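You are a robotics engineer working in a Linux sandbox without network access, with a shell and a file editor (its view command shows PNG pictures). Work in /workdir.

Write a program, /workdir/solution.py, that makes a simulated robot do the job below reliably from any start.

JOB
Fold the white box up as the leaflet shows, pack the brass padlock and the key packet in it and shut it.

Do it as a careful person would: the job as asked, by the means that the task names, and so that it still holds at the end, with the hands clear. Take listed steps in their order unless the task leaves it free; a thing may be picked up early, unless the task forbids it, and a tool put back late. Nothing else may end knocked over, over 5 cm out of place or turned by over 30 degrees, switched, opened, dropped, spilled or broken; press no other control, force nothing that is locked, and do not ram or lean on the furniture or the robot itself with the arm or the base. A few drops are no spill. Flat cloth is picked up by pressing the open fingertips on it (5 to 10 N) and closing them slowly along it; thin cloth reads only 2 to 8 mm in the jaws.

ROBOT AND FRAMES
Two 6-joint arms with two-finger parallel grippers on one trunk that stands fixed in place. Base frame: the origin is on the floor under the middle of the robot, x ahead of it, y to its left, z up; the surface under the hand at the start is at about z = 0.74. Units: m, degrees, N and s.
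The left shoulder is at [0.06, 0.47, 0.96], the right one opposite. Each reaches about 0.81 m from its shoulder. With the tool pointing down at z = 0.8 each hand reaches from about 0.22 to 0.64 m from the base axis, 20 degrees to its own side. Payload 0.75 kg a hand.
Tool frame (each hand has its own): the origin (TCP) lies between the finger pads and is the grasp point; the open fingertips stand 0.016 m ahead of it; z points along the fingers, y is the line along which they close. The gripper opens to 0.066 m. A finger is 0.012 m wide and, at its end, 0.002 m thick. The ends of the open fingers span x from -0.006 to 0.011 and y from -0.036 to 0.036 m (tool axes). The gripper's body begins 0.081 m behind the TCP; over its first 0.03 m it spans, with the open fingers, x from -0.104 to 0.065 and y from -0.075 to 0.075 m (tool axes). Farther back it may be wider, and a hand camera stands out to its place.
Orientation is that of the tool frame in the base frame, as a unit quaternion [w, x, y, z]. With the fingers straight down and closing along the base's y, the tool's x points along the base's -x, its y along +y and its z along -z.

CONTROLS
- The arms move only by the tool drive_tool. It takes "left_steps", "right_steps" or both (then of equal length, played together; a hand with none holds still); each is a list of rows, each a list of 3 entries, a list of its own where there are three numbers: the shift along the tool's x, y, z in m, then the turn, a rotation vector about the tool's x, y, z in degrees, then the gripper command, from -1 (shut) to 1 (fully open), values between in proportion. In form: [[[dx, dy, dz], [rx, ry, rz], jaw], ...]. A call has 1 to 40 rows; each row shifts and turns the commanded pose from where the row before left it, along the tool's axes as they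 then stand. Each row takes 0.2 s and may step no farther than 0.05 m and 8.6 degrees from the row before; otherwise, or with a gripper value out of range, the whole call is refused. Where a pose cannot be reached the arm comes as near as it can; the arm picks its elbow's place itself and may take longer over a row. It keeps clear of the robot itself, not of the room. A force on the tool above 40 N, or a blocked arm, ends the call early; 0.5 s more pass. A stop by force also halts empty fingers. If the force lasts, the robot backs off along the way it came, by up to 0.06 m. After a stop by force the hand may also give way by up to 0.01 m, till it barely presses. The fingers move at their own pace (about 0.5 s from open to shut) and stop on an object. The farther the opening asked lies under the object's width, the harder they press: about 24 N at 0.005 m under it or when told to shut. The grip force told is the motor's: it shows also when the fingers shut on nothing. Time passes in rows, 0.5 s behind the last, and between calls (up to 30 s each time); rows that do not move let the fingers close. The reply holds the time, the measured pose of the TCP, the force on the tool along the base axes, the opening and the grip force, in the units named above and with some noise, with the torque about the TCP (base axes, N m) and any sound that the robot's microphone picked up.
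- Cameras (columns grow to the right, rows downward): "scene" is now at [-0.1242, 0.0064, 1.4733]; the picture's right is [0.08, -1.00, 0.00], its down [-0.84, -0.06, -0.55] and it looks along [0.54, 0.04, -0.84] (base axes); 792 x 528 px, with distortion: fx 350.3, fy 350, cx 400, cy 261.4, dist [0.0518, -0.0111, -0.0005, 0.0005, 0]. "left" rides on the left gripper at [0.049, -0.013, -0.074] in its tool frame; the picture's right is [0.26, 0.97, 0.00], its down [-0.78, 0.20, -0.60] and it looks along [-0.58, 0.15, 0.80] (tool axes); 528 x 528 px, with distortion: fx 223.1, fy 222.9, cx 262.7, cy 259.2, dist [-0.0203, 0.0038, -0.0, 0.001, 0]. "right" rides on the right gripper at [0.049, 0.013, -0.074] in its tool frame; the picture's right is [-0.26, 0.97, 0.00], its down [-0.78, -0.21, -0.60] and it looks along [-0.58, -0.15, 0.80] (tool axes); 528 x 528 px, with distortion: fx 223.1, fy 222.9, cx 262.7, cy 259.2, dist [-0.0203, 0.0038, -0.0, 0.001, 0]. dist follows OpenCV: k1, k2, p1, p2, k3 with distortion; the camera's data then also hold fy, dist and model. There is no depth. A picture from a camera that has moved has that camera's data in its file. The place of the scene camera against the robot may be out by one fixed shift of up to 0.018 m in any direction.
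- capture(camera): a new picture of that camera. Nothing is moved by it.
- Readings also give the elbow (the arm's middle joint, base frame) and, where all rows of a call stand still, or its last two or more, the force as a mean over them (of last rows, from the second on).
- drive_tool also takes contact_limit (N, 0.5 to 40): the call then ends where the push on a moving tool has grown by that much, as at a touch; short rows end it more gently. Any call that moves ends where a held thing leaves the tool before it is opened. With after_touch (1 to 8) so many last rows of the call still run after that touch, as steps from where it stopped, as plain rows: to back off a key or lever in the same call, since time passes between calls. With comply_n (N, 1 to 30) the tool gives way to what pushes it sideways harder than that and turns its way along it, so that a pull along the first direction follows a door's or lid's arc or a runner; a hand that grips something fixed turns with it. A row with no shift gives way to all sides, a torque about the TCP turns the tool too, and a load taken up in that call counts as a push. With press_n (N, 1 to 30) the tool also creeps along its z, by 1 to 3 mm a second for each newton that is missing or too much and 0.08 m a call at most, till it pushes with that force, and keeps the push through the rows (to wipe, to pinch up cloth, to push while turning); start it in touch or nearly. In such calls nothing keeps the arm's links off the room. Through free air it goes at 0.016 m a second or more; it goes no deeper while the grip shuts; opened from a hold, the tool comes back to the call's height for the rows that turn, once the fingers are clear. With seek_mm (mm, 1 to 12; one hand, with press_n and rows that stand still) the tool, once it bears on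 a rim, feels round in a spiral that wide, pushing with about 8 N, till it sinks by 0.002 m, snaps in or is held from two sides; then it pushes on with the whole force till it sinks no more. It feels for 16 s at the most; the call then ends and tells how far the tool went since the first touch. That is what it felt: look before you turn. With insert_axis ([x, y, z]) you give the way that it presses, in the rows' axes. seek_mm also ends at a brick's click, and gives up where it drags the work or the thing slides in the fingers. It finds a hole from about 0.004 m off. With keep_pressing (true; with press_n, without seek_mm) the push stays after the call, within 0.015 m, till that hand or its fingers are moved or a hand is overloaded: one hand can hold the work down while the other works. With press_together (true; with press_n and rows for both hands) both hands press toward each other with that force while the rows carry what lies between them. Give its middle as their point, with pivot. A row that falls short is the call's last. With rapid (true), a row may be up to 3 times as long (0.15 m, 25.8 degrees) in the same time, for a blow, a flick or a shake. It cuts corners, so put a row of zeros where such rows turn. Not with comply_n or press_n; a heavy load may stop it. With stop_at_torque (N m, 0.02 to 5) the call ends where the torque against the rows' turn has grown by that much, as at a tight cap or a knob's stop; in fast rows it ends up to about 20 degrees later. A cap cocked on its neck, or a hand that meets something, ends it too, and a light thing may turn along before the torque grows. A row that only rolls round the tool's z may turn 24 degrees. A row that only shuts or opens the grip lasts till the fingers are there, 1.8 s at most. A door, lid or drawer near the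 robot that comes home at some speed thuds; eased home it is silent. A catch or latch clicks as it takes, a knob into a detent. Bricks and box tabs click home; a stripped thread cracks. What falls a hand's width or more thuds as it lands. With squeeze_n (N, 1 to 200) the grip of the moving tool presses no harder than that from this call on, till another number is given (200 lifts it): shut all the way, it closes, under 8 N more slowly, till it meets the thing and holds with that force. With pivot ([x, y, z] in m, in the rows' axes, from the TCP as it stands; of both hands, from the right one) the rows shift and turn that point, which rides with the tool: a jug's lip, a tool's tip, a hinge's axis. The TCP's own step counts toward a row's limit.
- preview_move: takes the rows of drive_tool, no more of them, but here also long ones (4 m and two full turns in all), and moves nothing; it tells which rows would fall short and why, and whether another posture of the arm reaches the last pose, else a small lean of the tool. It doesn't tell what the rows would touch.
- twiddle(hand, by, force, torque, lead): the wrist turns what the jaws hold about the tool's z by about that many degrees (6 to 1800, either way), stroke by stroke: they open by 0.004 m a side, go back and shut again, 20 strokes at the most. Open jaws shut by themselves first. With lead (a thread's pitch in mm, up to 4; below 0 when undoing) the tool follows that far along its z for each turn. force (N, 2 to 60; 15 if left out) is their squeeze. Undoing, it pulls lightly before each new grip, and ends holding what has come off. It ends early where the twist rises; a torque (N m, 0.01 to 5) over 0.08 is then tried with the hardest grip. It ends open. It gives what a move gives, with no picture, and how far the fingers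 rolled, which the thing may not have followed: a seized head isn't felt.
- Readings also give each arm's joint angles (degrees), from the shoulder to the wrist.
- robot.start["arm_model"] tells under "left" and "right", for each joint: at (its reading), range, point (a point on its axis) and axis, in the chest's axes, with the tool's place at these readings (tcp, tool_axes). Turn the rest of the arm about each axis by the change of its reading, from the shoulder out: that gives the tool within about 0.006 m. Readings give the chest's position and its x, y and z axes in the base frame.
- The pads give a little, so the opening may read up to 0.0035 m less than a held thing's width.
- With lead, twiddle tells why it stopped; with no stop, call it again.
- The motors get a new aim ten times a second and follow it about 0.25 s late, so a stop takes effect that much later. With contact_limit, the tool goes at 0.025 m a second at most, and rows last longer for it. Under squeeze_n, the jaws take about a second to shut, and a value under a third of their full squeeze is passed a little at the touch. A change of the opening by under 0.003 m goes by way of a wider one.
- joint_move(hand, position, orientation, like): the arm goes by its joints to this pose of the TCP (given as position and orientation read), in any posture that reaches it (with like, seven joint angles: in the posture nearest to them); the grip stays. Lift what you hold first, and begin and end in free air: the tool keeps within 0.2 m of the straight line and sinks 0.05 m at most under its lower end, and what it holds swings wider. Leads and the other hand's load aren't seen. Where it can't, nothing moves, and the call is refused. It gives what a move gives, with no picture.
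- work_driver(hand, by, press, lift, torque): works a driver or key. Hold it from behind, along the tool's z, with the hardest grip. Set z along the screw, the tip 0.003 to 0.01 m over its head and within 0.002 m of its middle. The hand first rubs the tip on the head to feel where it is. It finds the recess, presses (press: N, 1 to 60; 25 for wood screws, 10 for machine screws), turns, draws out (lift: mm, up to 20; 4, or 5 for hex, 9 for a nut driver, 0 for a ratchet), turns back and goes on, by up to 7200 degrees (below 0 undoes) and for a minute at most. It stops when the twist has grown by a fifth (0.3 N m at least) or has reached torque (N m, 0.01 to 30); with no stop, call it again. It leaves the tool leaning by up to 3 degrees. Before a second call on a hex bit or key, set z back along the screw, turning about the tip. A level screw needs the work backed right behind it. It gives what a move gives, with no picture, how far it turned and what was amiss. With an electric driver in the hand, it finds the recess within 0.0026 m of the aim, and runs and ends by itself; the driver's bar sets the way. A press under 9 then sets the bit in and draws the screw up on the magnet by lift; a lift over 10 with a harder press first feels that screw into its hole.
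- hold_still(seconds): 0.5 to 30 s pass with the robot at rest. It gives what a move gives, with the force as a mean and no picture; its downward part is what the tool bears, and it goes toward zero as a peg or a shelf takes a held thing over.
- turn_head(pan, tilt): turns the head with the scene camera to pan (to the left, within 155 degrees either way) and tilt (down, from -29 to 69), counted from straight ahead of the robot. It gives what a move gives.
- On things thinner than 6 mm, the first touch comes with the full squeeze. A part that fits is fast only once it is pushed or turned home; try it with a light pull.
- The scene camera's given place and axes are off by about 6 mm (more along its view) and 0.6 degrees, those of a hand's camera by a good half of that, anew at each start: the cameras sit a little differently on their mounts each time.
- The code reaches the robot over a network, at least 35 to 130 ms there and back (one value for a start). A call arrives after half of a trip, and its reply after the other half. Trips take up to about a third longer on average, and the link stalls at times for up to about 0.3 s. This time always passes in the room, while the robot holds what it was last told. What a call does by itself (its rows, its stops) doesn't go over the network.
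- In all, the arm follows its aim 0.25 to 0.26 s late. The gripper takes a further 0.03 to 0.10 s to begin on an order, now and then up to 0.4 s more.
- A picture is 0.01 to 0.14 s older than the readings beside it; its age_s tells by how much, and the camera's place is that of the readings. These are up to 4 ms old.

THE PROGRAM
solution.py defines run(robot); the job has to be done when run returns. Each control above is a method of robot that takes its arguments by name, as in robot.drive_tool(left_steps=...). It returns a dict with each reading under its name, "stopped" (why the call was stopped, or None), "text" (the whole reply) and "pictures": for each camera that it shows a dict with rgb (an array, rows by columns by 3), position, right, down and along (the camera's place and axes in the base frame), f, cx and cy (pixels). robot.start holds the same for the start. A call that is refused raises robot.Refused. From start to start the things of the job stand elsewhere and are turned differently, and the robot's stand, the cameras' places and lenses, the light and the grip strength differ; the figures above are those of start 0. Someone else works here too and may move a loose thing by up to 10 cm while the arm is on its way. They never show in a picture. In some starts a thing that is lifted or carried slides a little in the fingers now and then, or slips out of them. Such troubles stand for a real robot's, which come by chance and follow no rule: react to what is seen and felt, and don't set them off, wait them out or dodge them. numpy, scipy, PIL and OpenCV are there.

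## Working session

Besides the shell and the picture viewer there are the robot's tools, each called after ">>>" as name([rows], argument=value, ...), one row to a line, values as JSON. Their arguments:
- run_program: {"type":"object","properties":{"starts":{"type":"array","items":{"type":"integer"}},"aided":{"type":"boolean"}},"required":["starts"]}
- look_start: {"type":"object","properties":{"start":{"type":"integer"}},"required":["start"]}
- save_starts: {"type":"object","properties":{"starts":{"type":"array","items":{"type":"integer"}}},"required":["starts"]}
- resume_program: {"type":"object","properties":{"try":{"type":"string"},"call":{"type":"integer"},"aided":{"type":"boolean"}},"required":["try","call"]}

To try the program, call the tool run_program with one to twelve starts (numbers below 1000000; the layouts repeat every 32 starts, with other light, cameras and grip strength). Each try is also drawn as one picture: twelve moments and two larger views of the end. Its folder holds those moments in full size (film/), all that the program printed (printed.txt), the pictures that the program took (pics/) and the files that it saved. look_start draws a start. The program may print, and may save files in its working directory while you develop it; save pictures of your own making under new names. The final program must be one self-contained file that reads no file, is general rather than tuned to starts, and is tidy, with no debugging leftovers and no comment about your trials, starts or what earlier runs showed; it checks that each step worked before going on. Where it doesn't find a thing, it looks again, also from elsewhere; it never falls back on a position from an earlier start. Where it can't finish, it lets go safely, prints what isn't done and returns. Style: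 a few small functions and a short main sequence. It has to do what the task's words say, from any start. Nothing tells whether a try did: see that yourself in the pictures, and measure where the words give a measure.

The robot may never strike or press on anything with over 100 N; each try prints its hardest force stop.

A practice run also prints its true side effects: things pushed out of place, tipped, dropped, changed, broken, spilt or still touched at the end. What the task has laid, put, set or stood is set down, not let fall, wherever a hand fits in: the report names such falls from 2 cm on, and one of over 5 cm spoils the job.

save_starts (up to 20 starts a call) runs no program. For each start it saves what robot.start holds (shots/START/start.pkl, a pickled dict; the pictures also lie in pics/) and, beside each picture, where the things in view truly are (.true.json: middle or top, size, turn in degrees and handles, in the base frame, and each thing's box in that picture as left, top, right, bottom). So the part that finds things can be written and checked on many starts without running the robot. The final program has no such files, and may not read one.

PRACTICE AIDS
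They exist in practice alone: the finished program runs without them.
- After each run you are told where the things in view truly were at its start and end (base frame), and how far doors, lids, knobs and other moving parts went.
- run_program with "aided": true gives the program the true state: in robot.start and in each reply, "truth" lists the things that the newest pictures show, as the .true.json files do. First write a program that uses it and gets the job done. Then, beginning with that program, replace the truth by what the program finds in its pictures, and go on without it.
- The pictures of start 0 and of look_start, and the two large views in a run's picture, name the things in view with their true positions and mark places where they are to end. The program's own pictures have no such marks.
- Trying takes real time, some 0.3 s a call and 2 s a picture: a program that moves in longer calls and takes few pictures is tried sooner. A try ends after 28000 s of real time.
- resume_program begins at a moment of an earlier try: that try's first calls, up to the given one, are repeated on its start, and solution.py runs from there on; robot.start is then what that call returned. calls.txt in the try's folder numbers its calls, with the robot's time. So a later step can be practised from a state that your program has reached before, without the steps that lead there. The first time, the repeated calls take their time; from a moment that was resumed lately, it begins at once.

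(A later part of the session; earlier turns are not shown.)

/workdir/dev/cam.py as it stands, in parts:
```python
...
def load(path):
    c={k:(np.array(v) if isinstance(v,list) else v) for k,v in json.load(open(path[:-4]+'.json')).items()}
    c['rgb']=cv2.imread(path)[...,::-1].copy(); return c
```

```bash
cd /workdir; ls; ls dev tmp; cat dev/lib0.py dev/kin.py dev/lib1.py
```

```text
dev
pics
runs
shots
solution.py
start0
tmp
dev:
cam.py
e1.py
e2.py
e3.py
e4.py
e5.py
kin.py
lib0.py
lib1.py
mont.py
vis0.py

tmp:
a.png
b.png
cal.pkl
cal.py
cal2.py
fing.py
fit.py
geo.py
ov0.png
ov1.png
t.py
top.py
import numpy as np, cv2, pickle
from scipy.spatial.transform import Rotation as Rot
np.set_printoptions(suppress=True, linewidth=200)
DOWN = np.diag([-1., 1., -1.])
def q2R(q): return Rot.from_quat([q[1], q[2], q[3], q[0]]).as_matrix()
def rot(ax, deg): return Rot.from_rotvec(np.radians(deg) * np.array(ax, float)).as_matrix()
def unit(v): v = np.array(v, float); return v / np.linalg.norm(v)
def frame(z, y):
    z = unit(z); y = unit(np.array(y, float) - z * np.dot(y, z)); return np.column_stack([np.cross(y, z), y, z])
def lean(az, tilt, roll=0):
    """fingers point down, leaning by tilt toward azimuth az; roll about the fingers"""
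    return rot([0, 0, 1], az) @ rot([0, 1, 0], -tilt) @ DOWN @ rot([0, 0, 1], roll)
SHORT = {'white box ' + k: v for k, v in {'right side': 'R', 'left side': 'L', 'right front ear': 'rf', 'left front ear': 'lf', 'right back ear': 'rb', 'left back ear': 'lb', 'front wall': 'F', 'wall top': 'T', 'inner wall': 'I', 'back wall': 'B', 'lid': 'lid', 'right lid wing': 'rw', 'left lid wing': 'lw', 'lid flap': 'flap'}.items()}
def tru(r):
    T = {t['name']: t for t in r.get('truth', [])}
    s = ''
    if 'white box' in T:
        b = T['white box']; s = 'box %s %s t%s ' % (b['centre'], b['yaw'], b['tilt'])
    return s + ' '.join('%s=%.1f' % (v, T[k]['now']) for k, v in SHORT.items() if k in T and abs(T[k]['now']) > 0.35)
LOG = []
class Arm:
    def __init__(s, robot, name):
        s.robot, s.name = robot, name
        s.p = np.array(robot.start[name + '_position']); s.R = q2R(robot.start[name + '_orientation']); s.jaw = 1 if robot.start[name + '_opening'] > 0.06 else -1
    def rows(s, p, R, step=0.03, turn=7):
        p = np.array(p, float)
        rv = Rot.from_matrix(s.R.T @ R).as_rotvec()
        n = int(max(1, np.ceil(np.linalg.norm(p - s.p) / step), np.ceil(np.degrees(np.linalg.norm(rv)) / turn)))
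        rows = []
        Rc = s.R.copy()
        for i in range(n):
            rows.append([(Rc.T @ (p - s.p) / n).tolist(), np.degrees(rv / n).tolist(), s.jaw])
            Rc = Rc @ Rot.from_rotvec(rv / n).as_matrix()
        s.p, s.R = p, R
        return rows
    def go(s, p=None, R=None, jaw=None, step=0.03, quiet=False, **kw):
        if jaw is not None: s.jaw = jaw
        rows = s.rows(s.p if p is None else p, s.R if R is None else R, step)
        for i in range(0, len(rows), 40):
            r = s.robot.drive_tool(**{s.name + '_steps': rows[i:i + 40]}, **kw)
        s.m = np.array(r[s.name + '_position']); s.Rm = q2R(r[s.name + '_orientation'])
        extra = [l for l in r['text'].split('\n') if not l.startswith(('t:', 'left_', 'right_', 'chest', 'head pan', 'left joints', 'right joints'))]
        if not quiet or extra:
            print(s.name[0], (s.p * 1000).round().astype(int), 'err', ((s.m - s.p) * 1000).round(1), np.degrees(Rot.from_matrix(s.Rm @ s.R.T).as_rotvec()).round(1), r[s.name + '_contact_force'], tru(r), *extra)
        s.last = r
        return r
    def snap(s, cam=None):
        r = s.robot.capture(camera=cam or s.name)
        LOG.append(dict(cam=cam or s.name, pic=r['pictures'][cam or s.name], state={k: v for k, v in s.last.items() if k != 'pictures'}, truth=r.get('truth')))
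        return r
def dump(): pickle.dump(LOG, open('log.pkl', 'wb'))
SHOULDER = {'left': np.array([0.06, 0.47, 0.96]), 'right': np.array([0.06, -0.47, 0.96])}
UPPER, BEND, FORE, HAND = 0.3059, 11.15, 0.3, 0.2
X, Y, Z = np.eye(3)
FLIP = np.array([[0., 0, 1], [0, 1, 0], [-1, 0, 0]])
def fk(name, q):
    """q: azimuth, shoulder, elbow, forearm roll, wrist pitch, wrist roll, all right-handed"""
    A = rot(Z, q[0])
    elbow = SHOULDER[name] + A @ rot(Y, q[1] + BEND) @ Z * UPPER
    F = A @ rot(Y, q[1] + q[2] - 90)
    R = F @ rot(X, q[3]) @ rot(Y, q[4]) @ rot(X, q[5]) @ FLIP
    return elbow + F[:, 0] * FORE + R[:, 2] * HAND, R
def ik(name, p, R, near=None):
    w = p - R[:, 2] * HAND - SHOULDER[name]
    d = np.linalg.norm(w)
    if d > UPPER + FORE - 1e-4: return None
    az = np.degrees(np.arctan2(w[1], w[0]))
    up = np.degrees(np.arctan2(w[2], np.hypot(w[0], w[1])))
    a = np.degrees(np.arccos((UPPER ** 2 + d * d - FORE ** 2) / (2 * UPPER * d)))
    b = np.degrees(np.arccos((FORE ** 2 + d * d - UPPER ** 2) / (2 * FORE * d)))
    q1 = 90 - up - a - BEND
    M = (rot(Z, az) @ rot(Y, b - up)).T @ R @ FLIP.T
    best = None
    for s in (1, -1):
        q = np.array([az, q1, b - up + 90 - q1, np.degrees(np.arctan2(s * M[1, 0], -s * M[2, 0])), s * np.degrees(np.arccos(np.clip(M[0, 0], -1, 1))), np.degrees(np.arctan2(s * M[0, 1], s * M[0, 2]))])
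        if near is None: return q
        if best is None or np.abs(q - near).sum() < np.abs(best - near).sum(): best = q
    return best
PLAY = np.array([0.12, 0.7, 0.38, 0.35, 0.4, 0.4])
def rvec(A, B): return Rot.from_matrix(A.T @ B).as_rotvec(degrees=True)
class Arm:
    """poses are those of the point `tip` (tool axes)"""
    def __init__(s, robot, name):
        s.robot, s.name = robot, name
        s.tip = np.array([0.002, 0, 0.016])
        s.read(robot.start)
        s.cp, s.cR = s.mp.copy(), s.mR.copy()
        s.p, s.R = s.mp.copy(), s.mR.copy()
        s.q = ik(name, s.p, s.R, s.qm); s.lead = np.zeros(6)
        s.jaw = float(np.clip(robot.start[name + '_opening'] / 0.033 - 1, -1, 1))
    def read(s, r):
        s.mp = np.array(r[s.name + '_position']); s.mR = q2R(r[s.name + '_orientation']); s.last = r
        s.qm = np.delete(r[s.name + '_joint angles'], 2) * (np.array([-1, 1, 1, -1, 1, -1]) if s.name == 'left' else 1)
    def at(s): return s.p + s.R @ s.tip
    def mat(s): return s.mp + s.mR @ s.tip
    def plan(s, way, step=0.02, turn=5):
        rows = []
        for w in way:
            t1 = np.array(w[0], float) if w[0] is not None else s.at(); R1 = w[1] if len(w) > 1 and w[1] is not None else s.R
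            if len(w) > 2 and w[2] is not None: s.jaw = w[2] / 0.033 - 1
            t0, R0 = s.at(), s.R; rv = rvec(R0, R1)
            n = int(max(1, np.ceil(np.linalg.norm(t1 - t0) / step), np.ceil(np.linalg.norm(rv) / turn)))
            for i in range(1, n + 1):
                s.R = R0 @ Rot.from_rotvec(rv * i / n, degrees=True).as_matrix(); s.p = t0 + (t1 - t0) * i / n - s.R @ s.tip
                q = ik(s.name, s.p, s.R, s.q)
                assert q is not None, ('unreachable', s.name, s.p)
                dq = q - s.q; s.q = q
                s.lead = np.clip(s.lead + 8 * np.clip(dq, -1, 1), -PLAY, PLAY)
                cp, cR = fk(s.name, q + s.lead)
                rows.append([(s.cR.T @ (cp - s.cp)).tolist(), rvec(s.cR, cR).tolist(), s.jaw])
                s.cp, s.cR = cp, cR
        return rows
    def way(s, way, step=0.02, quiet=False, **kw):
        rows = s.plan(way, step)
        for i in range(0, len(rows), 40):
            r = s.robot.drive_tool(**{s.name + '_steps': rows[i:i + 40]}, **kw)
        s.read(r)
        extra = [l for l in r['text'].split('\n') if not l.startswith(('t:', 'left_', 'right_', 'chest', 'head pan', 'left joints', 'right joints'))]
        if not quiet or extra:
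            print(s.name[0], (s.at() * 1000).round().astype(int), 'err', ((s.mat() - s.at()) * 1000).round(1), np.round(r[s.name + '_contact_force']).astype(int), tru(r), *extra)
        return r
    def go(s, p=None, R=None, gap=None, **kw): return s.way([(p, R, gap)], **kw)
    def by(s, d, **kw): return s.go(s.at() + d, **kw)
    def snap(s, cam=None):
        r = s.robot.capture(camera=cam or s.name)
        LOG.append(dict(cam=cam or s.name, pic=r['pictures'][cam or s.name], state={k: v for k, v in s.last.items() if k != 'pictures'}, truth=r.get('truth')))
        return r
def boxframe(r):
    T = {t['name']: t for t in r['truth']}; b = T['white box']
    Rb = rot(Z, b['yaw']); c = np.array([b['centre'][0], b['centre'][1], 0.74])
    return c, Rb
```

```bash
cd /workdir; cat dev/vis0.py dev/e3.py dev/mont.py dev/cam.py
```

```text
from scipy.optimize import least_squares
from scipy.ndimage import map_coordinates, gaussian_filter
def lens(c, V):
    x, y = V[..., 0] / V[..., 2], V[..., 1] / V[..., 2]; k1, k2, p1, p2, k3 = c['dist']; r = x * x + y * y; f = 1 + k1 * r + k2 * r * r + k3 * r ** 3
    return np.stack([c['f'] * (x * f + 2 * p1 * x * y + p2 * (r + 2 * x * x)) + c['cx'], c['fy'] * (y * f + p1 * (r + 2 * y * y) + 2 * p2 * x * y) + c['cy']], -1)
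def at(im, q): return map_coordinates(im, [q[..., 1], q[..., 0]], order=1, mode='nearest')
def rv2R(v): return Rot.from_rotvec(v).as_matrix()
MOUNT = {n: (np.array([0.0485, s * 0.013, -0.074]), np.array([[-s * 0.2562, 0.9666, 0], [-0.7759, -s * 0.2055, -0.5964], [-0.5763, -s * 0.153, 0.8027]]).T) for n, s in (('left', -1), ('right', 1))}
def finger_edges(gap):
    P, T = [], []
    for s in (1, -1):
        A, B = np.array([-1.2, gap * 500, 16.1]), np.array([8.9, gap * 500 + 0.2, 16.5])
        for a, b, n in ((A + 25 * np.array([-.352, .093, -1]), A, 12), (A, B, 8), (B, B + 20 * np.array([.215, .379, -1]), 12)):
            t = np.linspace(.15, .85, n)[:, None]; P.append((a + (b - a) * t) * [1, s, 1]); T.append(np.tile((b - a) * [s, 1, s], (n, 1)))
    return np.vstack(P) / 1000, np.vstack(T) / 1e6
def find_mount(name, pics, gap):
    p0, Rc = MOUNT[name]; P, T = finger_edges(gap); x = np.zeros(3); c = pics[0]
    lin = gaussian_filter(np.mean([c['rgb'].astype(float).mean(2) for c in pics], 0), 0.7)
    for rg in (22, 16, 12, 8, 5, 3, 3):
        uv = lens(c, (P - p0 - x) @ Rc); t = lens(c, (P + T - p0 - x) @ Rc) - uv; n = np.c_[-t[:, 1], t[:, 0]]; n /= np.linalg.norm(n, axis=1)[:, None]
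        if at(lin, uv + 22 * n).mean() < at(lin, uv - 22 * n).mean(): n = -n
        s = np.arange(-rg, rg + .1, 0.25); q = uv[:, None] + s[None, :, None] * n[:, None]
        gr = (at(lin, q + 0.5 * n[:, None]) - at(lin, q - 0.5 * n[:, None])); e = q[np.arange(len(q)), gr.argmax(1)]; ok = gr.max(1) > 6
        r = least_squares(lambda x: np.r_[((lens(c, (P - p0 - x) @ Rc) - e) * n).sum(1) * ok, x / 0.01], x, loss='cauchy', f_scale=max(.5, rg / 5)); x = r.x
    return p0 + x, np.median(abs(r.fun))
OUTLINE = [[(0, -182.6), (28, -182.6)], [(32, -185.7), (63, -185.7)], [(67, -182.6), (82.5, -182.6)], [(82.5, -182.6), (84.6, -131.5)],
 [(89.5, -127.8), (128, -127.8), (137.6, -107.5), (137.6, -70)], [(139.5, -68), (139.5, 68)], [(137.6, 70), (137.6, 107.5), (128, 127.8), (89.5, 127.8)],
 [(90, 132.5), (99, 138), (108, 148), (117, 161.5), (126.6, 180), (126.6, 232.7), (84, 249.6)], [(77, 259), (65.5, 301.6), (0, 301.6)], [(65, -67), (31, -67)], [(31, -63), (65, -63)]]
def outline(step=4):
    P, N = [], []
    for ch in OUTLINE:
        for a, b in zip(ch, ch[1:]):
            a, b = np.array(a, float), np.array(b, float); L = np.linalg.norm(b - a); d = (b - a) / L; n = np.array([d[1], -d[0]])
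            if a[1] in (-67, -63): n = -n if False else n
            for t in np.linspace(2, L - 2, max(2, int(L / step))):
                for s in (1, -1): P.append(np.r_[(a + d * t) * [s, 1], 3]); N.append(np.r_[n * [s, 1], 0])
    return np.array(P) / 1000, np.array(N)
def flat_edges(c, pos, Rc, W, NW, rg):
    if 'lin' not in c:
        c['lin'] = gaussian_filter(c['rgb'][..., 2].astype(float), 0.7); mx = c['rgb'].max(2)
        c['dark'] = cv2.dilate(cv2.morphologyEx((mx < 0.38 * np.percentile(mx, 90)).astype(np.uint8), cv2.MORPH_OPEN, np.ones((7, 7))), np.ones((9, 9))).astype(float)
    pr = lambda P: lens(c, (P - pos) @ Rc)
    uv = pr(W); t = pr(W + np.cross(NW, Z) * 1e-4) - uv; n = np.c_[t[:, 1], -t[:, 0]]; n *= np.sign(((pr(W + NW * 1e-4) - uv) * n).sum(1))[:, None]; n /= np.linalg.norm(n, axis=1)[:, None] + 1e-12
    s = np.arange(-rg, rg + .1, 0.25); q = uv[:, None] + s[None, :, None] * n[:, None]
    gr = at(c['lin'], q - 0.5 * n[:, None]) - at(c['lin'], q + 0.5 * n[:, None]); k = gr.argmax(1); e = q[np.arange(len(q)), k]
    V = (W - pos) @ Rc
    ok = (gr.max(1) > 10) & (at(c['dark'], e) == 0) & (uv > 4).all(1) & (uv[:, 0] < c['rgb'].shape[1] - 5) & (uv[:, 1] < c['rgb'].shape[0] - 5) & (V[:, 2] > 0.03) & (np.hypot(V[:, 0], V[:, 1]) < 1.7 * V[:, 2]) & (k > 0) & (k < len(s) - 1)
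    return ok, e, n
def run(robot):
    L, R = Arm(robot, 'left'), Arm(robot, 'right')
    c, Rb = boxframe(robot.start)
    B = lambda x, y, z: c + Rb @ np.array([x, y, z]) / 1000
    L.go([0.35, 0.25, 0.95], lean(-50, 30), 0, quiet=True)
    R.go([0.3, -0.3, 0.95], lean(0, 0), 0, quiet=True)
    R.snap('scene')
    L.go(B(-20, -25, 40), quiet=True)
    for z in (10, 0, -14): r = L.go(B(-20, -25, z), step=0.004, quiet=z > -6)
    for tilt in (20, 35, 10):
        print('tilt', tilt)
        c, Rb = boxframe(r)
        gap = 0.03
        R.tip = np.array([0.002, gap / 2, 0.016])
        Rr = frame(rot(Y, -tilt) @ -Z, Rb[:, 0])
        R.go(B(150, 30, 40), Rr, gap, quiet=True)
        for z in (15, 4, 1, -1): r = R.go(B(150, 30, z), step=0.004, quiet=z > 0)
        z0 = (R.mat()[2] - 0.74) * 1000
        for x in (140, 132, 126, 122): R.go(B(x, 30, z0), step=0.002)
        for z in (1, 2, 3, 4, 6, 8, 12, 16):
            r = R.go(B(122, 30, z0 + z), step=0.0005)
        R.snap()
        if 'R=' in tru(r) and float(tru(r).split('R=')[1].split()[0]) > 5: break
        r = R.by([-0.03, 0, 0.01], quiet=True)
    dump()
import sys, cv2, numpy as np, glob
# usage: mont.py run cols scale n1 n2 ...   (hand pictures are turned upright)
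run=glob.glob(f'runs/{int(sys.argv[1]):03d}_*')[0]; cols=int(sys.argv[2]); sc=float(sys.argv[3])
fs=sorted(glob.glob(run+'/pics/*.png'),key=lambda f:(int(f.split('/')[-1].split('_')[0]),f))
sel=sys.argv[4:]
if sel and sel[0]=='last': fs=fs[-int(sel[1]):]
elif sel and sel[0]=='from': fs=[f for f in fs if int(f.split('/')[-1].split('_')[0])>=int(sel[1])][:int(sel[2]) if len(sel)>2 else 99]
elif sel: fs=[f for f in fs if int(f.split('/')[-1].split('_')[0]) in map(int,sel)]
ims=[]
for f in fs:
    im=cv2.imread(f)
    if 'scene' in f: im=cv2.resize(im[110:374,264:528],(528,528),interpolation=cv2.INTER_CUBIC)
    else: im=cv2.rotate(im,cv2.ROTATE_180)
    im=cv2.resize(im,None,fx=sc,fy=sc,interpolation=cv2.INTER_AREA if sc<1 else cv2.INTER_CUBIC)
    cv2.putText(im,f.split('/')[-1][:-4],(3,15),0,0.5,(0,255,255),1); ims.append(im)
while len(ims)%cols: ims.append(ims[0]*0)
cv2.imwrite('tmp/a.png',np.vstack([np.hstack(ims[i:i+cols]) for i in range(0,len(ims),cols)]))
import pickle, numpy as np, cv2, json
def proj(c,P):
    d=P-c['position']; X=np.stack([d@c['right'],d@c['down'],d@c['along']],-1)
    x,y=X[...,0]/X[...,2],X[...,1]/X[...,2]; k1,k2,p1,p2,k3=c['dist']; r=x*x+y*y; f=1+k1*r+k2*r*r+k3*r**3
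    return np.stack([c['f']*(x*f+2*p1*x*y+p2*(r+2*x*x))+c['cx'],c['fy']*(y*f+p1*(r+2*y*y)+2*p2*x*y)+c['cy']],-1)
def load(path):
    c={k:(np.array(v) if isinstance(v,list) else v) for k,v in json.load(open(path[:-4]+'.json')).items()}
    c['rgb']=cv2.imread(path)[...,::-1].copy(); return c
```

View /workdir/start0/pics/000_scene.png

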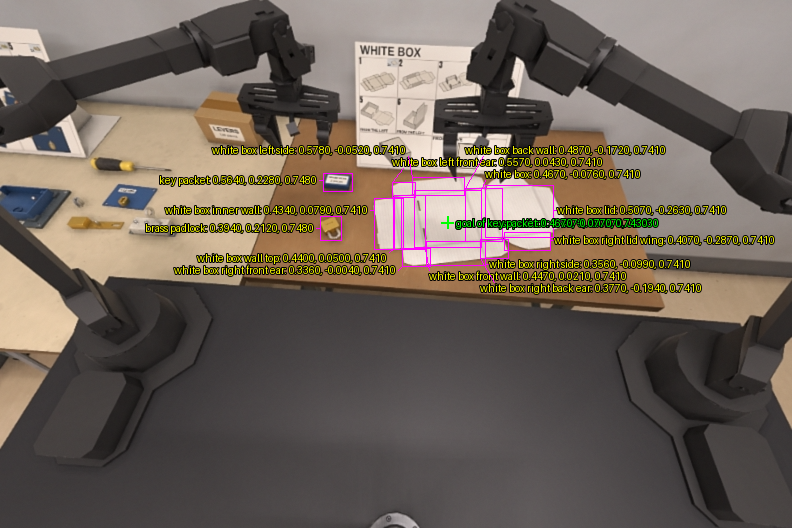

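```bash
cd /workdir; cat dev/e5.py; echo ------; cat tmp/cal.py; echo ------; cat tmp/cal2.py; echo -----; cat tmp/fit.py | head -30; ls runs; cat shots/7/pics/000_scene.true.json | head -c 2500
```

```text
def run(robot):
    L, R = Arm(robot, 'left'), Arm(robot, 'right')
    c, Rb = boxframe(robot.start)
    rng = np.random.default_rng(1)
    L.go([0.33, 0.4, 0.98], lean(0, 0), 0.066, quiet=True)
    R.go([0.33, -0.4, 0.98], lean(0, 0), 0.066, quiet=True)
    R.snap('scene')
    for A, s in ((R, 1), (L, -1)):
        n = 0
        while n < 22:
            az = s * rng.uniform(0, 120); tilt = rng.uniform(-5, 45); roll = rng.uniform(-90, 90)
            Rt = lean(az, tilt, roll)
            p = c + [rng.uniform(-0.07, 0.05), rng.uniform(-0.12, 0.12), 0] - Rt[:, 2] * rng.uniform(0.07, 0.16)
            if p[0] < 0.33: continue
            q = ik(A.name, p - Rt @ A.tip, Rt)
            if q is None or q[2] < 35 or q[4] < 20 or q[4] > 115 or abs(q[3]) > 100 or abs(q[5]) > 130: continue
            qs = [A.q + (q - A.q) * t for t in np.linspace(0, 1, 9)[1:]]
            A.way([(fk(A.name, u)[0] + fk(A.name, u)[1] @ A.tip, fk(A.name, u)[1]) for u in qs], quiet=True)
            A.go(quiet=True); A.snap(); LOG[-1]['lead'] = A.lead.copy(); n += 1
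        q = ik(A.name, np.array([0.33, -0.4 * s, 0.98]), lean(0, 0))
        qs = [A.q + (q - A.q) * t for t in np.linspace(0, 1, 9)[1:]]
        A.way([(fk(A.name, u)[0] + fk(A.name, u)[1] @ A.tip, fk(A.name, u)[1]) for u in qs], quiet=True)
    dump()
------
for f in ('lib0','kin','vis0'): exec(open(f'dev/{f}.py').read())
import sys; sys.path.insert(0,'tmp'); from fit import boxpose
P,N=outline(); out={}
for s in (1,23,27):
    log=pickle.load(open(f'runs/013_start{s}/log.pkl','rb')); o,Rb=boxpose(log[0]['truth']); o[2]=0.74
    W=o+P@Rb.T; NW=N@Rb.T
    for name in ('right','left'):
        es=[e for e in log if e['cam']==name]
        m,q=find_mount(name,[e['pic'] for e in es],0.066); print(s,name,((m-MOUNT[name][0])*1000).round(1),round(q,2),[((find_mount(name,[e['pic']],0.066)[0]-m)*1000).round(1).tolist() for e in es[:3]])
        rows=[]
        for e in es:
            c=e['pic']; pos=c['position'].copy(); Rc=np.array([c['right'],c['down'],c['along']]).T
            Rt=Rc@MOUNT[name][1].T; pt=pos-Rt@MOUNT[name][0]   # tool as the camera data tell it
            st=e['state']; pm=np.array(st[name+'_position']); Rm=q2R(st[name+'_orientation'])
            pos=pt+Rt@m; x=np.zeros(6)
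            for rg in (25,18,12,8,5,3,3):
                ok,ed,n=flat_edges(c,pos+x[:3],rv2R(x[3:])@Rc,W,NW,rg)
                r=least_squares(lambda x: np.r_[((lens(c,(W[ok]-pos-x[:3])@rv2R(x[3:])@Rc)-ed[ok])*n[ok]).sum(1),x[:3]/0.02,x[3:]/0.1],x,loss='cauchy',f_scale=max(.5,rg/5)); x=r.x
            R2=rv2R(x[3:])@Rt; p2=pos+x[:3]-R2@m
            qm=np.delete(st[name+'_joint angles'],2)*(np.array([-1,1,1,-1,1,-1]) if name=='left' else 1)
            rows.append(dict(q=qm,p=p2,R=R2,pm=pm,Rm=Rm,pt=pt,Rt=Rt,lead=e['lead'],n=(abs(r.fun)<1).sum(),med=np.median(abs(r.fun)),cov=np.linalg.inv(r.jac.T@r.jac)))
        out[s,name]=rows
pickle.dump(out,open('tmp/cal.pkl','wb'))
for r in out[1,'right']:
    print(r['n'],round(r['med'],2),r['q'],(ik('right',r['p'],r['R'],r['q'])-r['q']).round(1),np.sign(r['lead']).astype(int),((r['p']-r['pm'])*1000).round(1),((r['pt']-r['pm'])*1000).round(1),((fk('right',r['q'])[0]-r['pm'])*1000).round(1))
------
for f in ('lib0','kin','vis0'): exec(open(f'dev/{f}.py').read())
out=pickle.load(open('tmp/cal.pkl','rb'))
def grav(name,q):
    A=rot(Z,q[0]); sh=SHOULDER[name]; el=sh+A@rot(Y,q[1]+BEND)@Z*UPPER; F=A@rot(Y,q[1]+q[2]-90); w=el+F[:,0]*FORE; p,R=fk(name,q)
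    ms=[(0.8,(sh+el)/2+(el-sh)*0.2),(0.75,(el+w)/2),(0.9,w+R[:,2]*0.08)]
    ax=[(Z,sh,0),(A[:,1],sh,0),(A[:,1],el,1),(F[:,0],w,2),((F@rot(X,q[3]))[:,1],w,2),(R[:,2],w,3)]
    return np.array([sum(a@np.cross(c-o,[0,0,-9.8*m]) for m,c in ms[k:]) for a,o,k in ax],float)
def model(name,r,v,use):
    q=r['qq']+v[:6]
    if 'g' in use: q=q+v[18:24]*r['g']
    if 'b' in use: q=q+v[24:30]*np.sign(r['lead'])
    if 's' in use: q=q+v[30:36]*np.tanh(r['g']/0.05)
    p,R=fk(name,q)
    if 'r' in use: R=R@rv2R(np.radians(v[6:9]))
    if 't' in use: p=p+R@v[9:12]/1000
    if 'B' in use: p=p+v[12:15]/1000
    if 'Q' in use: M=rv2R(np.radians([v[15],v[16],0])); p=SHOULDER[name]+M@(p-SHOULDER[name]); R=M@R
    return p,R
for use in ('','r','t','rt','rtB','rtBQ','rtg','rtb','rtgb','rtBgbs'):
    line=''
    for (s,name),rows in out.items():
        rows=[r for r in rows if r['n']>120 and r['med']>0.1]
        for r in rows: r['qq']=ik(name,r['pt'],r['Rt'],r['q']); r['g']=grav(name,r['q'])
        def fun(v):
            o=[]
            for r in rows:
                p,R=model(name,r,v,use); o+=[(p-r['p'])*1000,Rot.from_matrix(R@r['R'].T).as_rotvec()*200]
            return np.r_[np.concatenate(o),v*0.05]
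        f=least_squares(fun,np.zeros(36)); e=f.fun[:-36].reshape(-1,6)
        line+=' | %.2f %.2f'%(np.sqrt((e[:,:3]**2).sum(1).mean()),np.degrees(np.sqrt((e[:,3:]**2).sum(1).mean())/200))
        if use in('rt','rtgb'): print('   ',s,name,f.x[:12].round(1),f.x[18:30].round(2) if 'g' in use else '')
    print(use,line)
-----
import sys,glob; sys.path.insert(0,'dev')
from cam import *
from scipy.spatial.transform import Rotation as Rot
from scipy.optimize import least_squares
from scipy.ndimage import map_coordinates, gaussian_filter
np.set_printoptions(suppress=True,precision=1,linewidth=200)
def rot(ax, deg): return Rot.from_rotvec(np.radians(deg) * np.array(ax, float)).as_matrix()
# half outline, x>0, counter-clockwise (card on the left)
HALF=[[(0,-183),(32,-183)],[(32,-186),(64,-186)],[(64,-183),(84,-183)],[(84,-183),(84,-131.5)],
 [(88.5,-127),(128,-127)],[(128,-127),(138,-107)],[(138,-107),(138,-70)],[(139.7,-68),(139.7,68)],[(138,70),(138,107)],[(138,107),(128,127)],[(128,127),(88.5,127)],
 [(86,128),(105,143)],[(105,143),(118,162)],[(118,162),(124,180)],[(124,180),(124,226)],[(124,226),(84,244)],[(78,259),(66,301.5)],[(66,301.5),(0,301.5)],
 [(66,-67),(30,-67)],[(30,-63),(66,-63)],[(86.5,-124),(86.5,-72)],[(88.5,-72),(88.5,-124)],[(86.5,72),(86.5,124)],[(88.5,124),(88.5,72)]]
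HALF[18]=[(66,-67),(30,-67)];HALF[19]=[(30,-63),(66,-63)]
def samples(H,step=4):
    P,N,I=[],[],[]
    for i,(a,b) in enumerate(H):
        a,b=np.array(a,float),np.array(b,float); L=np.linalg.norm(b-a); d=(b-a)/L; n=np.array([d[1],-d[0]])
        for t in np.linspace(2,L-2,max(2,int(L/step))):
            for s in (1,-1): P.append((a+d*t)*[s,1]); N.append(n*[s,1]); I.append(i)
    return np.array(P),np.array(N),np.array(I)
def moved(c,x,piv):
    R=Rot.from_rotvec(x[3:]).as_matrix(); d=dict(c)
    d['position']=piv+R@(c['position']-piv)+x[:3]
    for k in ('right','down','along'): d[k]=R@c[k]
    return d
def fit(c,W,NW,ranges=(25,18,12,8,5,3,3)):
    g=np.log(gaussian_filter(c['rgb'][...,2].astype(float),0.7)+20); lin=gaussian_filter(c['rgb'][...,2].astype(float),0.7)
    mx=c['rgb'].max(2); dark=cv2.dilate(cv2.morphologyEx((mx<0.38*np.percentile(mx,90)).astype(np.uint8),cv2.MORPH_OPEN,np.ones((7,7))),np.ones((9,9)))
    x=np.zeros(6); piv=c['position']
    for rg in ranges:
003_start3
004_start0
005_start22
006_start22
007_start22
008_start1
009_start1
010_start7
011_start7
012_start7
013_start1
013_start23
013_start27
{"time_s": 0.0, "things": [{"name": "white box", "centre": [0.469, -0.047, 0.741], "size": [0.173, 0.143, 0.003], "yaw": 177.0, "tilt": 0, "foot_top_z": [0.74, 0.743], "box": [432, 281, 504, 354]}, {"name": "brass padlock", "centre": [0.374, 0.214, 0.748], "size": [0.04, 0.064, 0.017], "yaw": 19.0, "tilt": 0, "foot_top_z": [0.74, 0.757], "box": [335, 318, 364, 339]}, {"name": "white box inside", "top": [0.469, -0.049, 0.743], "size": [0.146, 0.106], "yaw": 177.0}, {"name": "key packet", "centre": [0.435, 0.319, 0.748], "size": [0.07, 0.044, 0.017], "yaw": -106.0, "tilt": 0, "foot_top_z": [0.74, 0.757], "box": [294, 289, 330, 316]}, {"name": "white box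 right side", "centre": [0.357, -0.041, 0.741], "moves": "turns", "axis": [0.06, 1.0, 0.0], "pivot": [0.383, -0.042, 0.741], "now": -0.0, "shut_open": [90.0, 0.0], "box": [428, 340, 497, 376]}, {"name": "white box right front ear", "centre": [0.362, 0.057, 0.741], "handles": [[0.368, 0.079, 0.741]], "moves": "turns", "axis": [1.0, -0.06, 0.0], "pivot": [0.36, 0.027, 0.741], "now": -0.0, "shut_open": [90.0, 0.0], "box": [402, 335, 433, 360]}, {"name": "white box right back ear", "centre": [0.351, -0.138, 0.741], "handles": [[0.354, -0.161, 0.741]], "moves": "turns", "axis": [-1.0, 0.06, 0.0], "pivot": [0.352, -0.109, 0.741], "now": 0.0, "shut_open": [90.0, 0.0], "box": [495, 354, 526, 379]}, {"name": "white box front wall", "centre": [0.475, 0.051, 0.741], "moves": "turns", "axis": [1.0, -0.06, 0.0], "pivot": [0.474, 0.024, 0.741], "now": -0.0, "shut_open": [90.0, 0.0], "box": [408, 277, 445, 340]}, {"name": "white box back wall", "centre": [0.464, -0.145, 0.741], "moves": "turns", "axis": [-1.0, 0.06, 0.0], "pivot": [0.465, -0.119, 0.741], "now": -0.0, "shut_open": [90.0, 0.0], "box": [498, 293, 527, 359]}, {"name": "white box wall top", "centre": [0.477, 0.081, 0.741], "moves": "turns", "axis": [1.0, -0.06, 0.0], "pivot": [0.477, 0.077, 0.741], "now": -0.0, "shut_open": [90.0, 0.0], "box": [406, 278, 423, 333]}, {"name": "white box right lid wing", "centre": [0.356, -0.235, 0.741], "handles": [[0.339, -0.247, 0.741]], "moves": "turns", "axis": [0.06, 1.0, 0.0], "pivot": [0.376, -0.233, 0.741], "now": 0.0, "shut_open": [90.0, 0.0], "box": [527, 357, 588, 390]}, {"name": "white box inner wall", "centre": [0.479, 0.11, 0.741], "handles": [[0.48, 0.128, 0.741]], "moves": "turns", "axis": [1.0, -0.06, 0.0], "pivot": [0.477, 0.084, 0.741], "now": -0.0, "shut_open": [90.0, 0.0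], "box": [384, 275, 421, 333]}, {"name"
```

```bash
cd /workdir; python3 - <<'E'
import json,glob
for s in range(32):
    T={t['name']:t for t in json.load(open(f'shots/{s}/pics/000_scene.true.json'))} if isinstance(json.load(open(f'shots/{s}/pics/000_scene.true.json')),list) else None
    if T is None:
        print(json.load(open(f'shots/{s}/pics/000_scene.true.json')).keys()); break
    b=T.get('white box',{}); p=T.get('brass padlock',{}); k=T.get('key packet',{})
    print(s,b.get('centre'),b.get('yaw'),'| lock',p.get('centre'),p.get('yaw'),'| key',k.get('centre'),k.get('yaw'), [n for n in T if not n.startswith('white box') and n not in('brass padlock','key packet')])
E
```

```text
dict_keys(['time_s', 'things'])
```

```bash
cd /workdir; python3 - <<'E'
import json,glob
for s in range(32):
    T={t['name']:t for t in json.load(open(f'shots/{s}/pics/000_scene.true.json'))['things']}
    b=T.get('white box',{}); p=T.get('brass padlock',{}); k=T.get('key packet',{})
    print(s,b.get('centre',[0,0])[:2],b.get('yaw'),'| lock',p.get('centre',[0,0])[:2],p.get('yaw'),'| key',k.get('centre',[0,0])[:2],k.get('yaw'), [(n,T[n].get('centre',[0,0])[:2]) for n in T if 'leaf' in n])
T={t['name']:t for t in json.load(open(f'shots/7/pics/000_scene.true.json'))['things']}
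for n,t in T.items():
    if 'handles' in t or not n.startswith('white box'): print(n,{k:v for k,v in t.items() if k not in('name','box')})
E
```

```text
0 [0.467, -0.076] -168.0 | lock [0.394, 0.212] 123.0 | key [0.564, 0.228] -92.0 []
1 [0.422, -0.065] 173.0 | lock [0.492, 0.198] 16.0 | key [0.41, 0.216] 3.0 []
2 [0.469, -0.122] 175.0 | lock [0.291, 0.162] 54.0 | key [0.442, 0.141] -158.0 []
3 [0.465, -0.177] -12.0 | lock [0.383, 0.188] -121.0 | key [0.607, 0.177] -143.0 []
4 [0.337, -0.123] -155.0 | lock [0.278, 0.11] -80.0 | key [0.445, 0.174] 123.0 []
5 [0.43, -0.057] -170.0 | lock [0.313, 0.152] -141.0 | key [0.601, 0.171] -150.0 []
6 [0.529, -0.231] 167.0 | lock [0.58, 0.158] 39.0 | key [0.455, 0.067] 135.0 []
7 [0.469, -0.047] 177.0 | lock [0.374, 0.214] 19.0 | key [0.435, 0.319] -106.0 []
8 [0.342, 0.022] -151.0 | lock [0.309, 0.299] 152.0 | key [0.438, 0.278] -91.0 []
9 [0.353, -0.215] 170.0 | lock [0.381, 0.167] -126.0 | key [0.548, 0.09] 110.0 []
10 [0.364, -0.126] -17.0 | lock [0.559, 0.128] -108.0 | key [0.355, 0.209] 56.0 []
11 [0.397, -0.213] 168.0 | lock [0.373, 0.113] 64.0 | key [0.581, 0.035] 41.0 []
12 [0.375, -0.117] -167.0 | lock [0.319, 0.121] 57.0 | key [0.486, 0.171] 111.0 []
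13 [0.446, -0.094] -162.0 | lock [0.49, 0.254] 92.0 | key [0.52, 0.178] -105.0 []
14 [0.384, -0.144] -174.0 | lock [0.534, 0.099] -127.0 | key [0.63, 0.191] 154.0 []
15 [0.327, -0.049] -172.0 | lock [0.3, 0.333] 161.0 | key [0.367, 0.225] 26.0 []
16 [0.379, -0.054] 176.0 | lock [0.349, 0.253] 178.0 | key [0.455, 0.24] -109.0 []
17 [0.418, -0.183] 177.0 | lock [0.689, 0.159] -19.0 | key [0.468, 0.24] 75.0 []
18 [0.413, -0.08] 154.0 | lock [0.347, 0.101] -130.0 | key [0.605, 0.136] -129.0 []
19 [0.34, -0.151] -173.0 | lock [0.532, 0.08] 4.0 | key [0.4, 0.183] 118.0 []
20 [0.399, 0.023] 164.0 | lock [0.59, 0.288] -133.0 | key [0.344, 0.291] -25.0 []
21 [0.421, -0.107] 168.0 | lock [0.319, 0.169] -52.0 | key [0.49, 0.233] 107.0 []
22 [0.371, -0.063] 179.0 | lock [0.292, 0.151] 163.0 | key [0.486, 0.163] 175.0 []
23 [0.424, -0.049] -173.0 | lock [0.382, 0.335] -17.0 | key [0.422, 0.204] -35.0 []
24 [0.402, -0.167] -166.0 | lock [0.406, 0.044] -169.0 | key [0.564, 0.034] 105.0 []
25 [0.483, -0.154] 171.0 | lock [0.364, 0.105] -178.0 | key [0.477, 0.213] 158.0 []
26 [0.427, -0.089] 155.0 | lock [0.387, 0.133] 107.0 | key [0.56, 0.283] -144.0 []
27 [0.407, -0.038] -168.0 | lock [0.44, 0.208] -31.0 | key [0.602, 0.157] -13.0 []
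28 [0.458, -0.101] 145.0 | lock [0.375, 0.15] 142.0 | key [0.563, 0.188] -142.0 []
29 [0.309, -0.032] 171.0 | lock [0.276, 0.332] -2.0 | key [0.492, 0.326] -65.0 []
30 [0.362, -0.201] 152.0 | lock [0.32, 0.165] 98.0 | key [0.404, 0.125] 76.0 []
31 [0.387, 0.004] 163.0 | lock [0.308, 0.218] -47.0 | key [0.538, 0.212] -152.0 []
brass padlock {'centre': [0.374, 0.214, 0.748], 'size': [0.04, 0.064, 0.017], 'yaw': 19.0, 'tilt': 0, 'foot_top_z': [0.74, 0.757]}
key packet {'centre': [0.435, 0.319, 0.748], 'size': [0.07, 0.044, 0.017], 'yaw': -106.0, 'tilt': 0, 'foot_top_z': [0.74, 0.757]}
white box right front ear {'centre': [0.362, 0.057, 0.741], 'handles': [[0.368, 0.079, 0.741]], 'moves': 'turns', 'axis': [1.0, -0.06, 0.0], 'pivot': [0.36, 0.027, 0.741], 'now': -0.0, 'shut_open': [90.0, 0.0]}
white box right back ear {'centre': [0.351, -0.138, 0.741], 'handles': [[0.354, -0.161, 0.741]], 'moves': 'turns', 'axis': [-1.0, 0.06, 0.0], 'pivot': [0.352, -0.109, 0.741], 'now': 0.0, 'shut_open': [90.0, 0.0]}
white box right lid wing {'centre': [0.356, -0.235, 0.741], 'handles': [[0.339, -0.247, 0.741]], 'moves': 'turns', 'axis': [0.06, 1.0, 0.0], 'pivot': [0.376, -0.233, 0.741], 'now': 0.0, 'shut_open': [90.0, 0.0]}
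white box inner wall {'centre': [0.479, 0.11, 0.741], 'handles': [[0.48, 0.128, 0.741]], 'moves': 'turns', 'axis': [1.0, -0.06, 0.0], 'pivot': [0.477, 0.084, 0.741], 'now': -0.0, 'shut_open': [90.0, 0.0]}
white box left front ear {'centre': [0.588, 0.044, 0.741], 'handles': [[0.579, 0.067, 0.741]], 'moves': 'turns', 'axis': [1.0, -0.06, 0.0], 'pivot': [0.587, 0.014, 0.741], 'now': -0.0, 'shut_open': [90.0, 0.0]}
white box left back ear {'centre': [0.577, -0.151, 0.741], 'handles': [[0.565, -0.173, 0.741]], 'moves': 'turns', 'axis': [-1.0, 0.06, 0.0], 'pivot': [0.579, -0.122, 0.741], 'now': 0.0, 'shut_open': [90.0, 0.0]}
```

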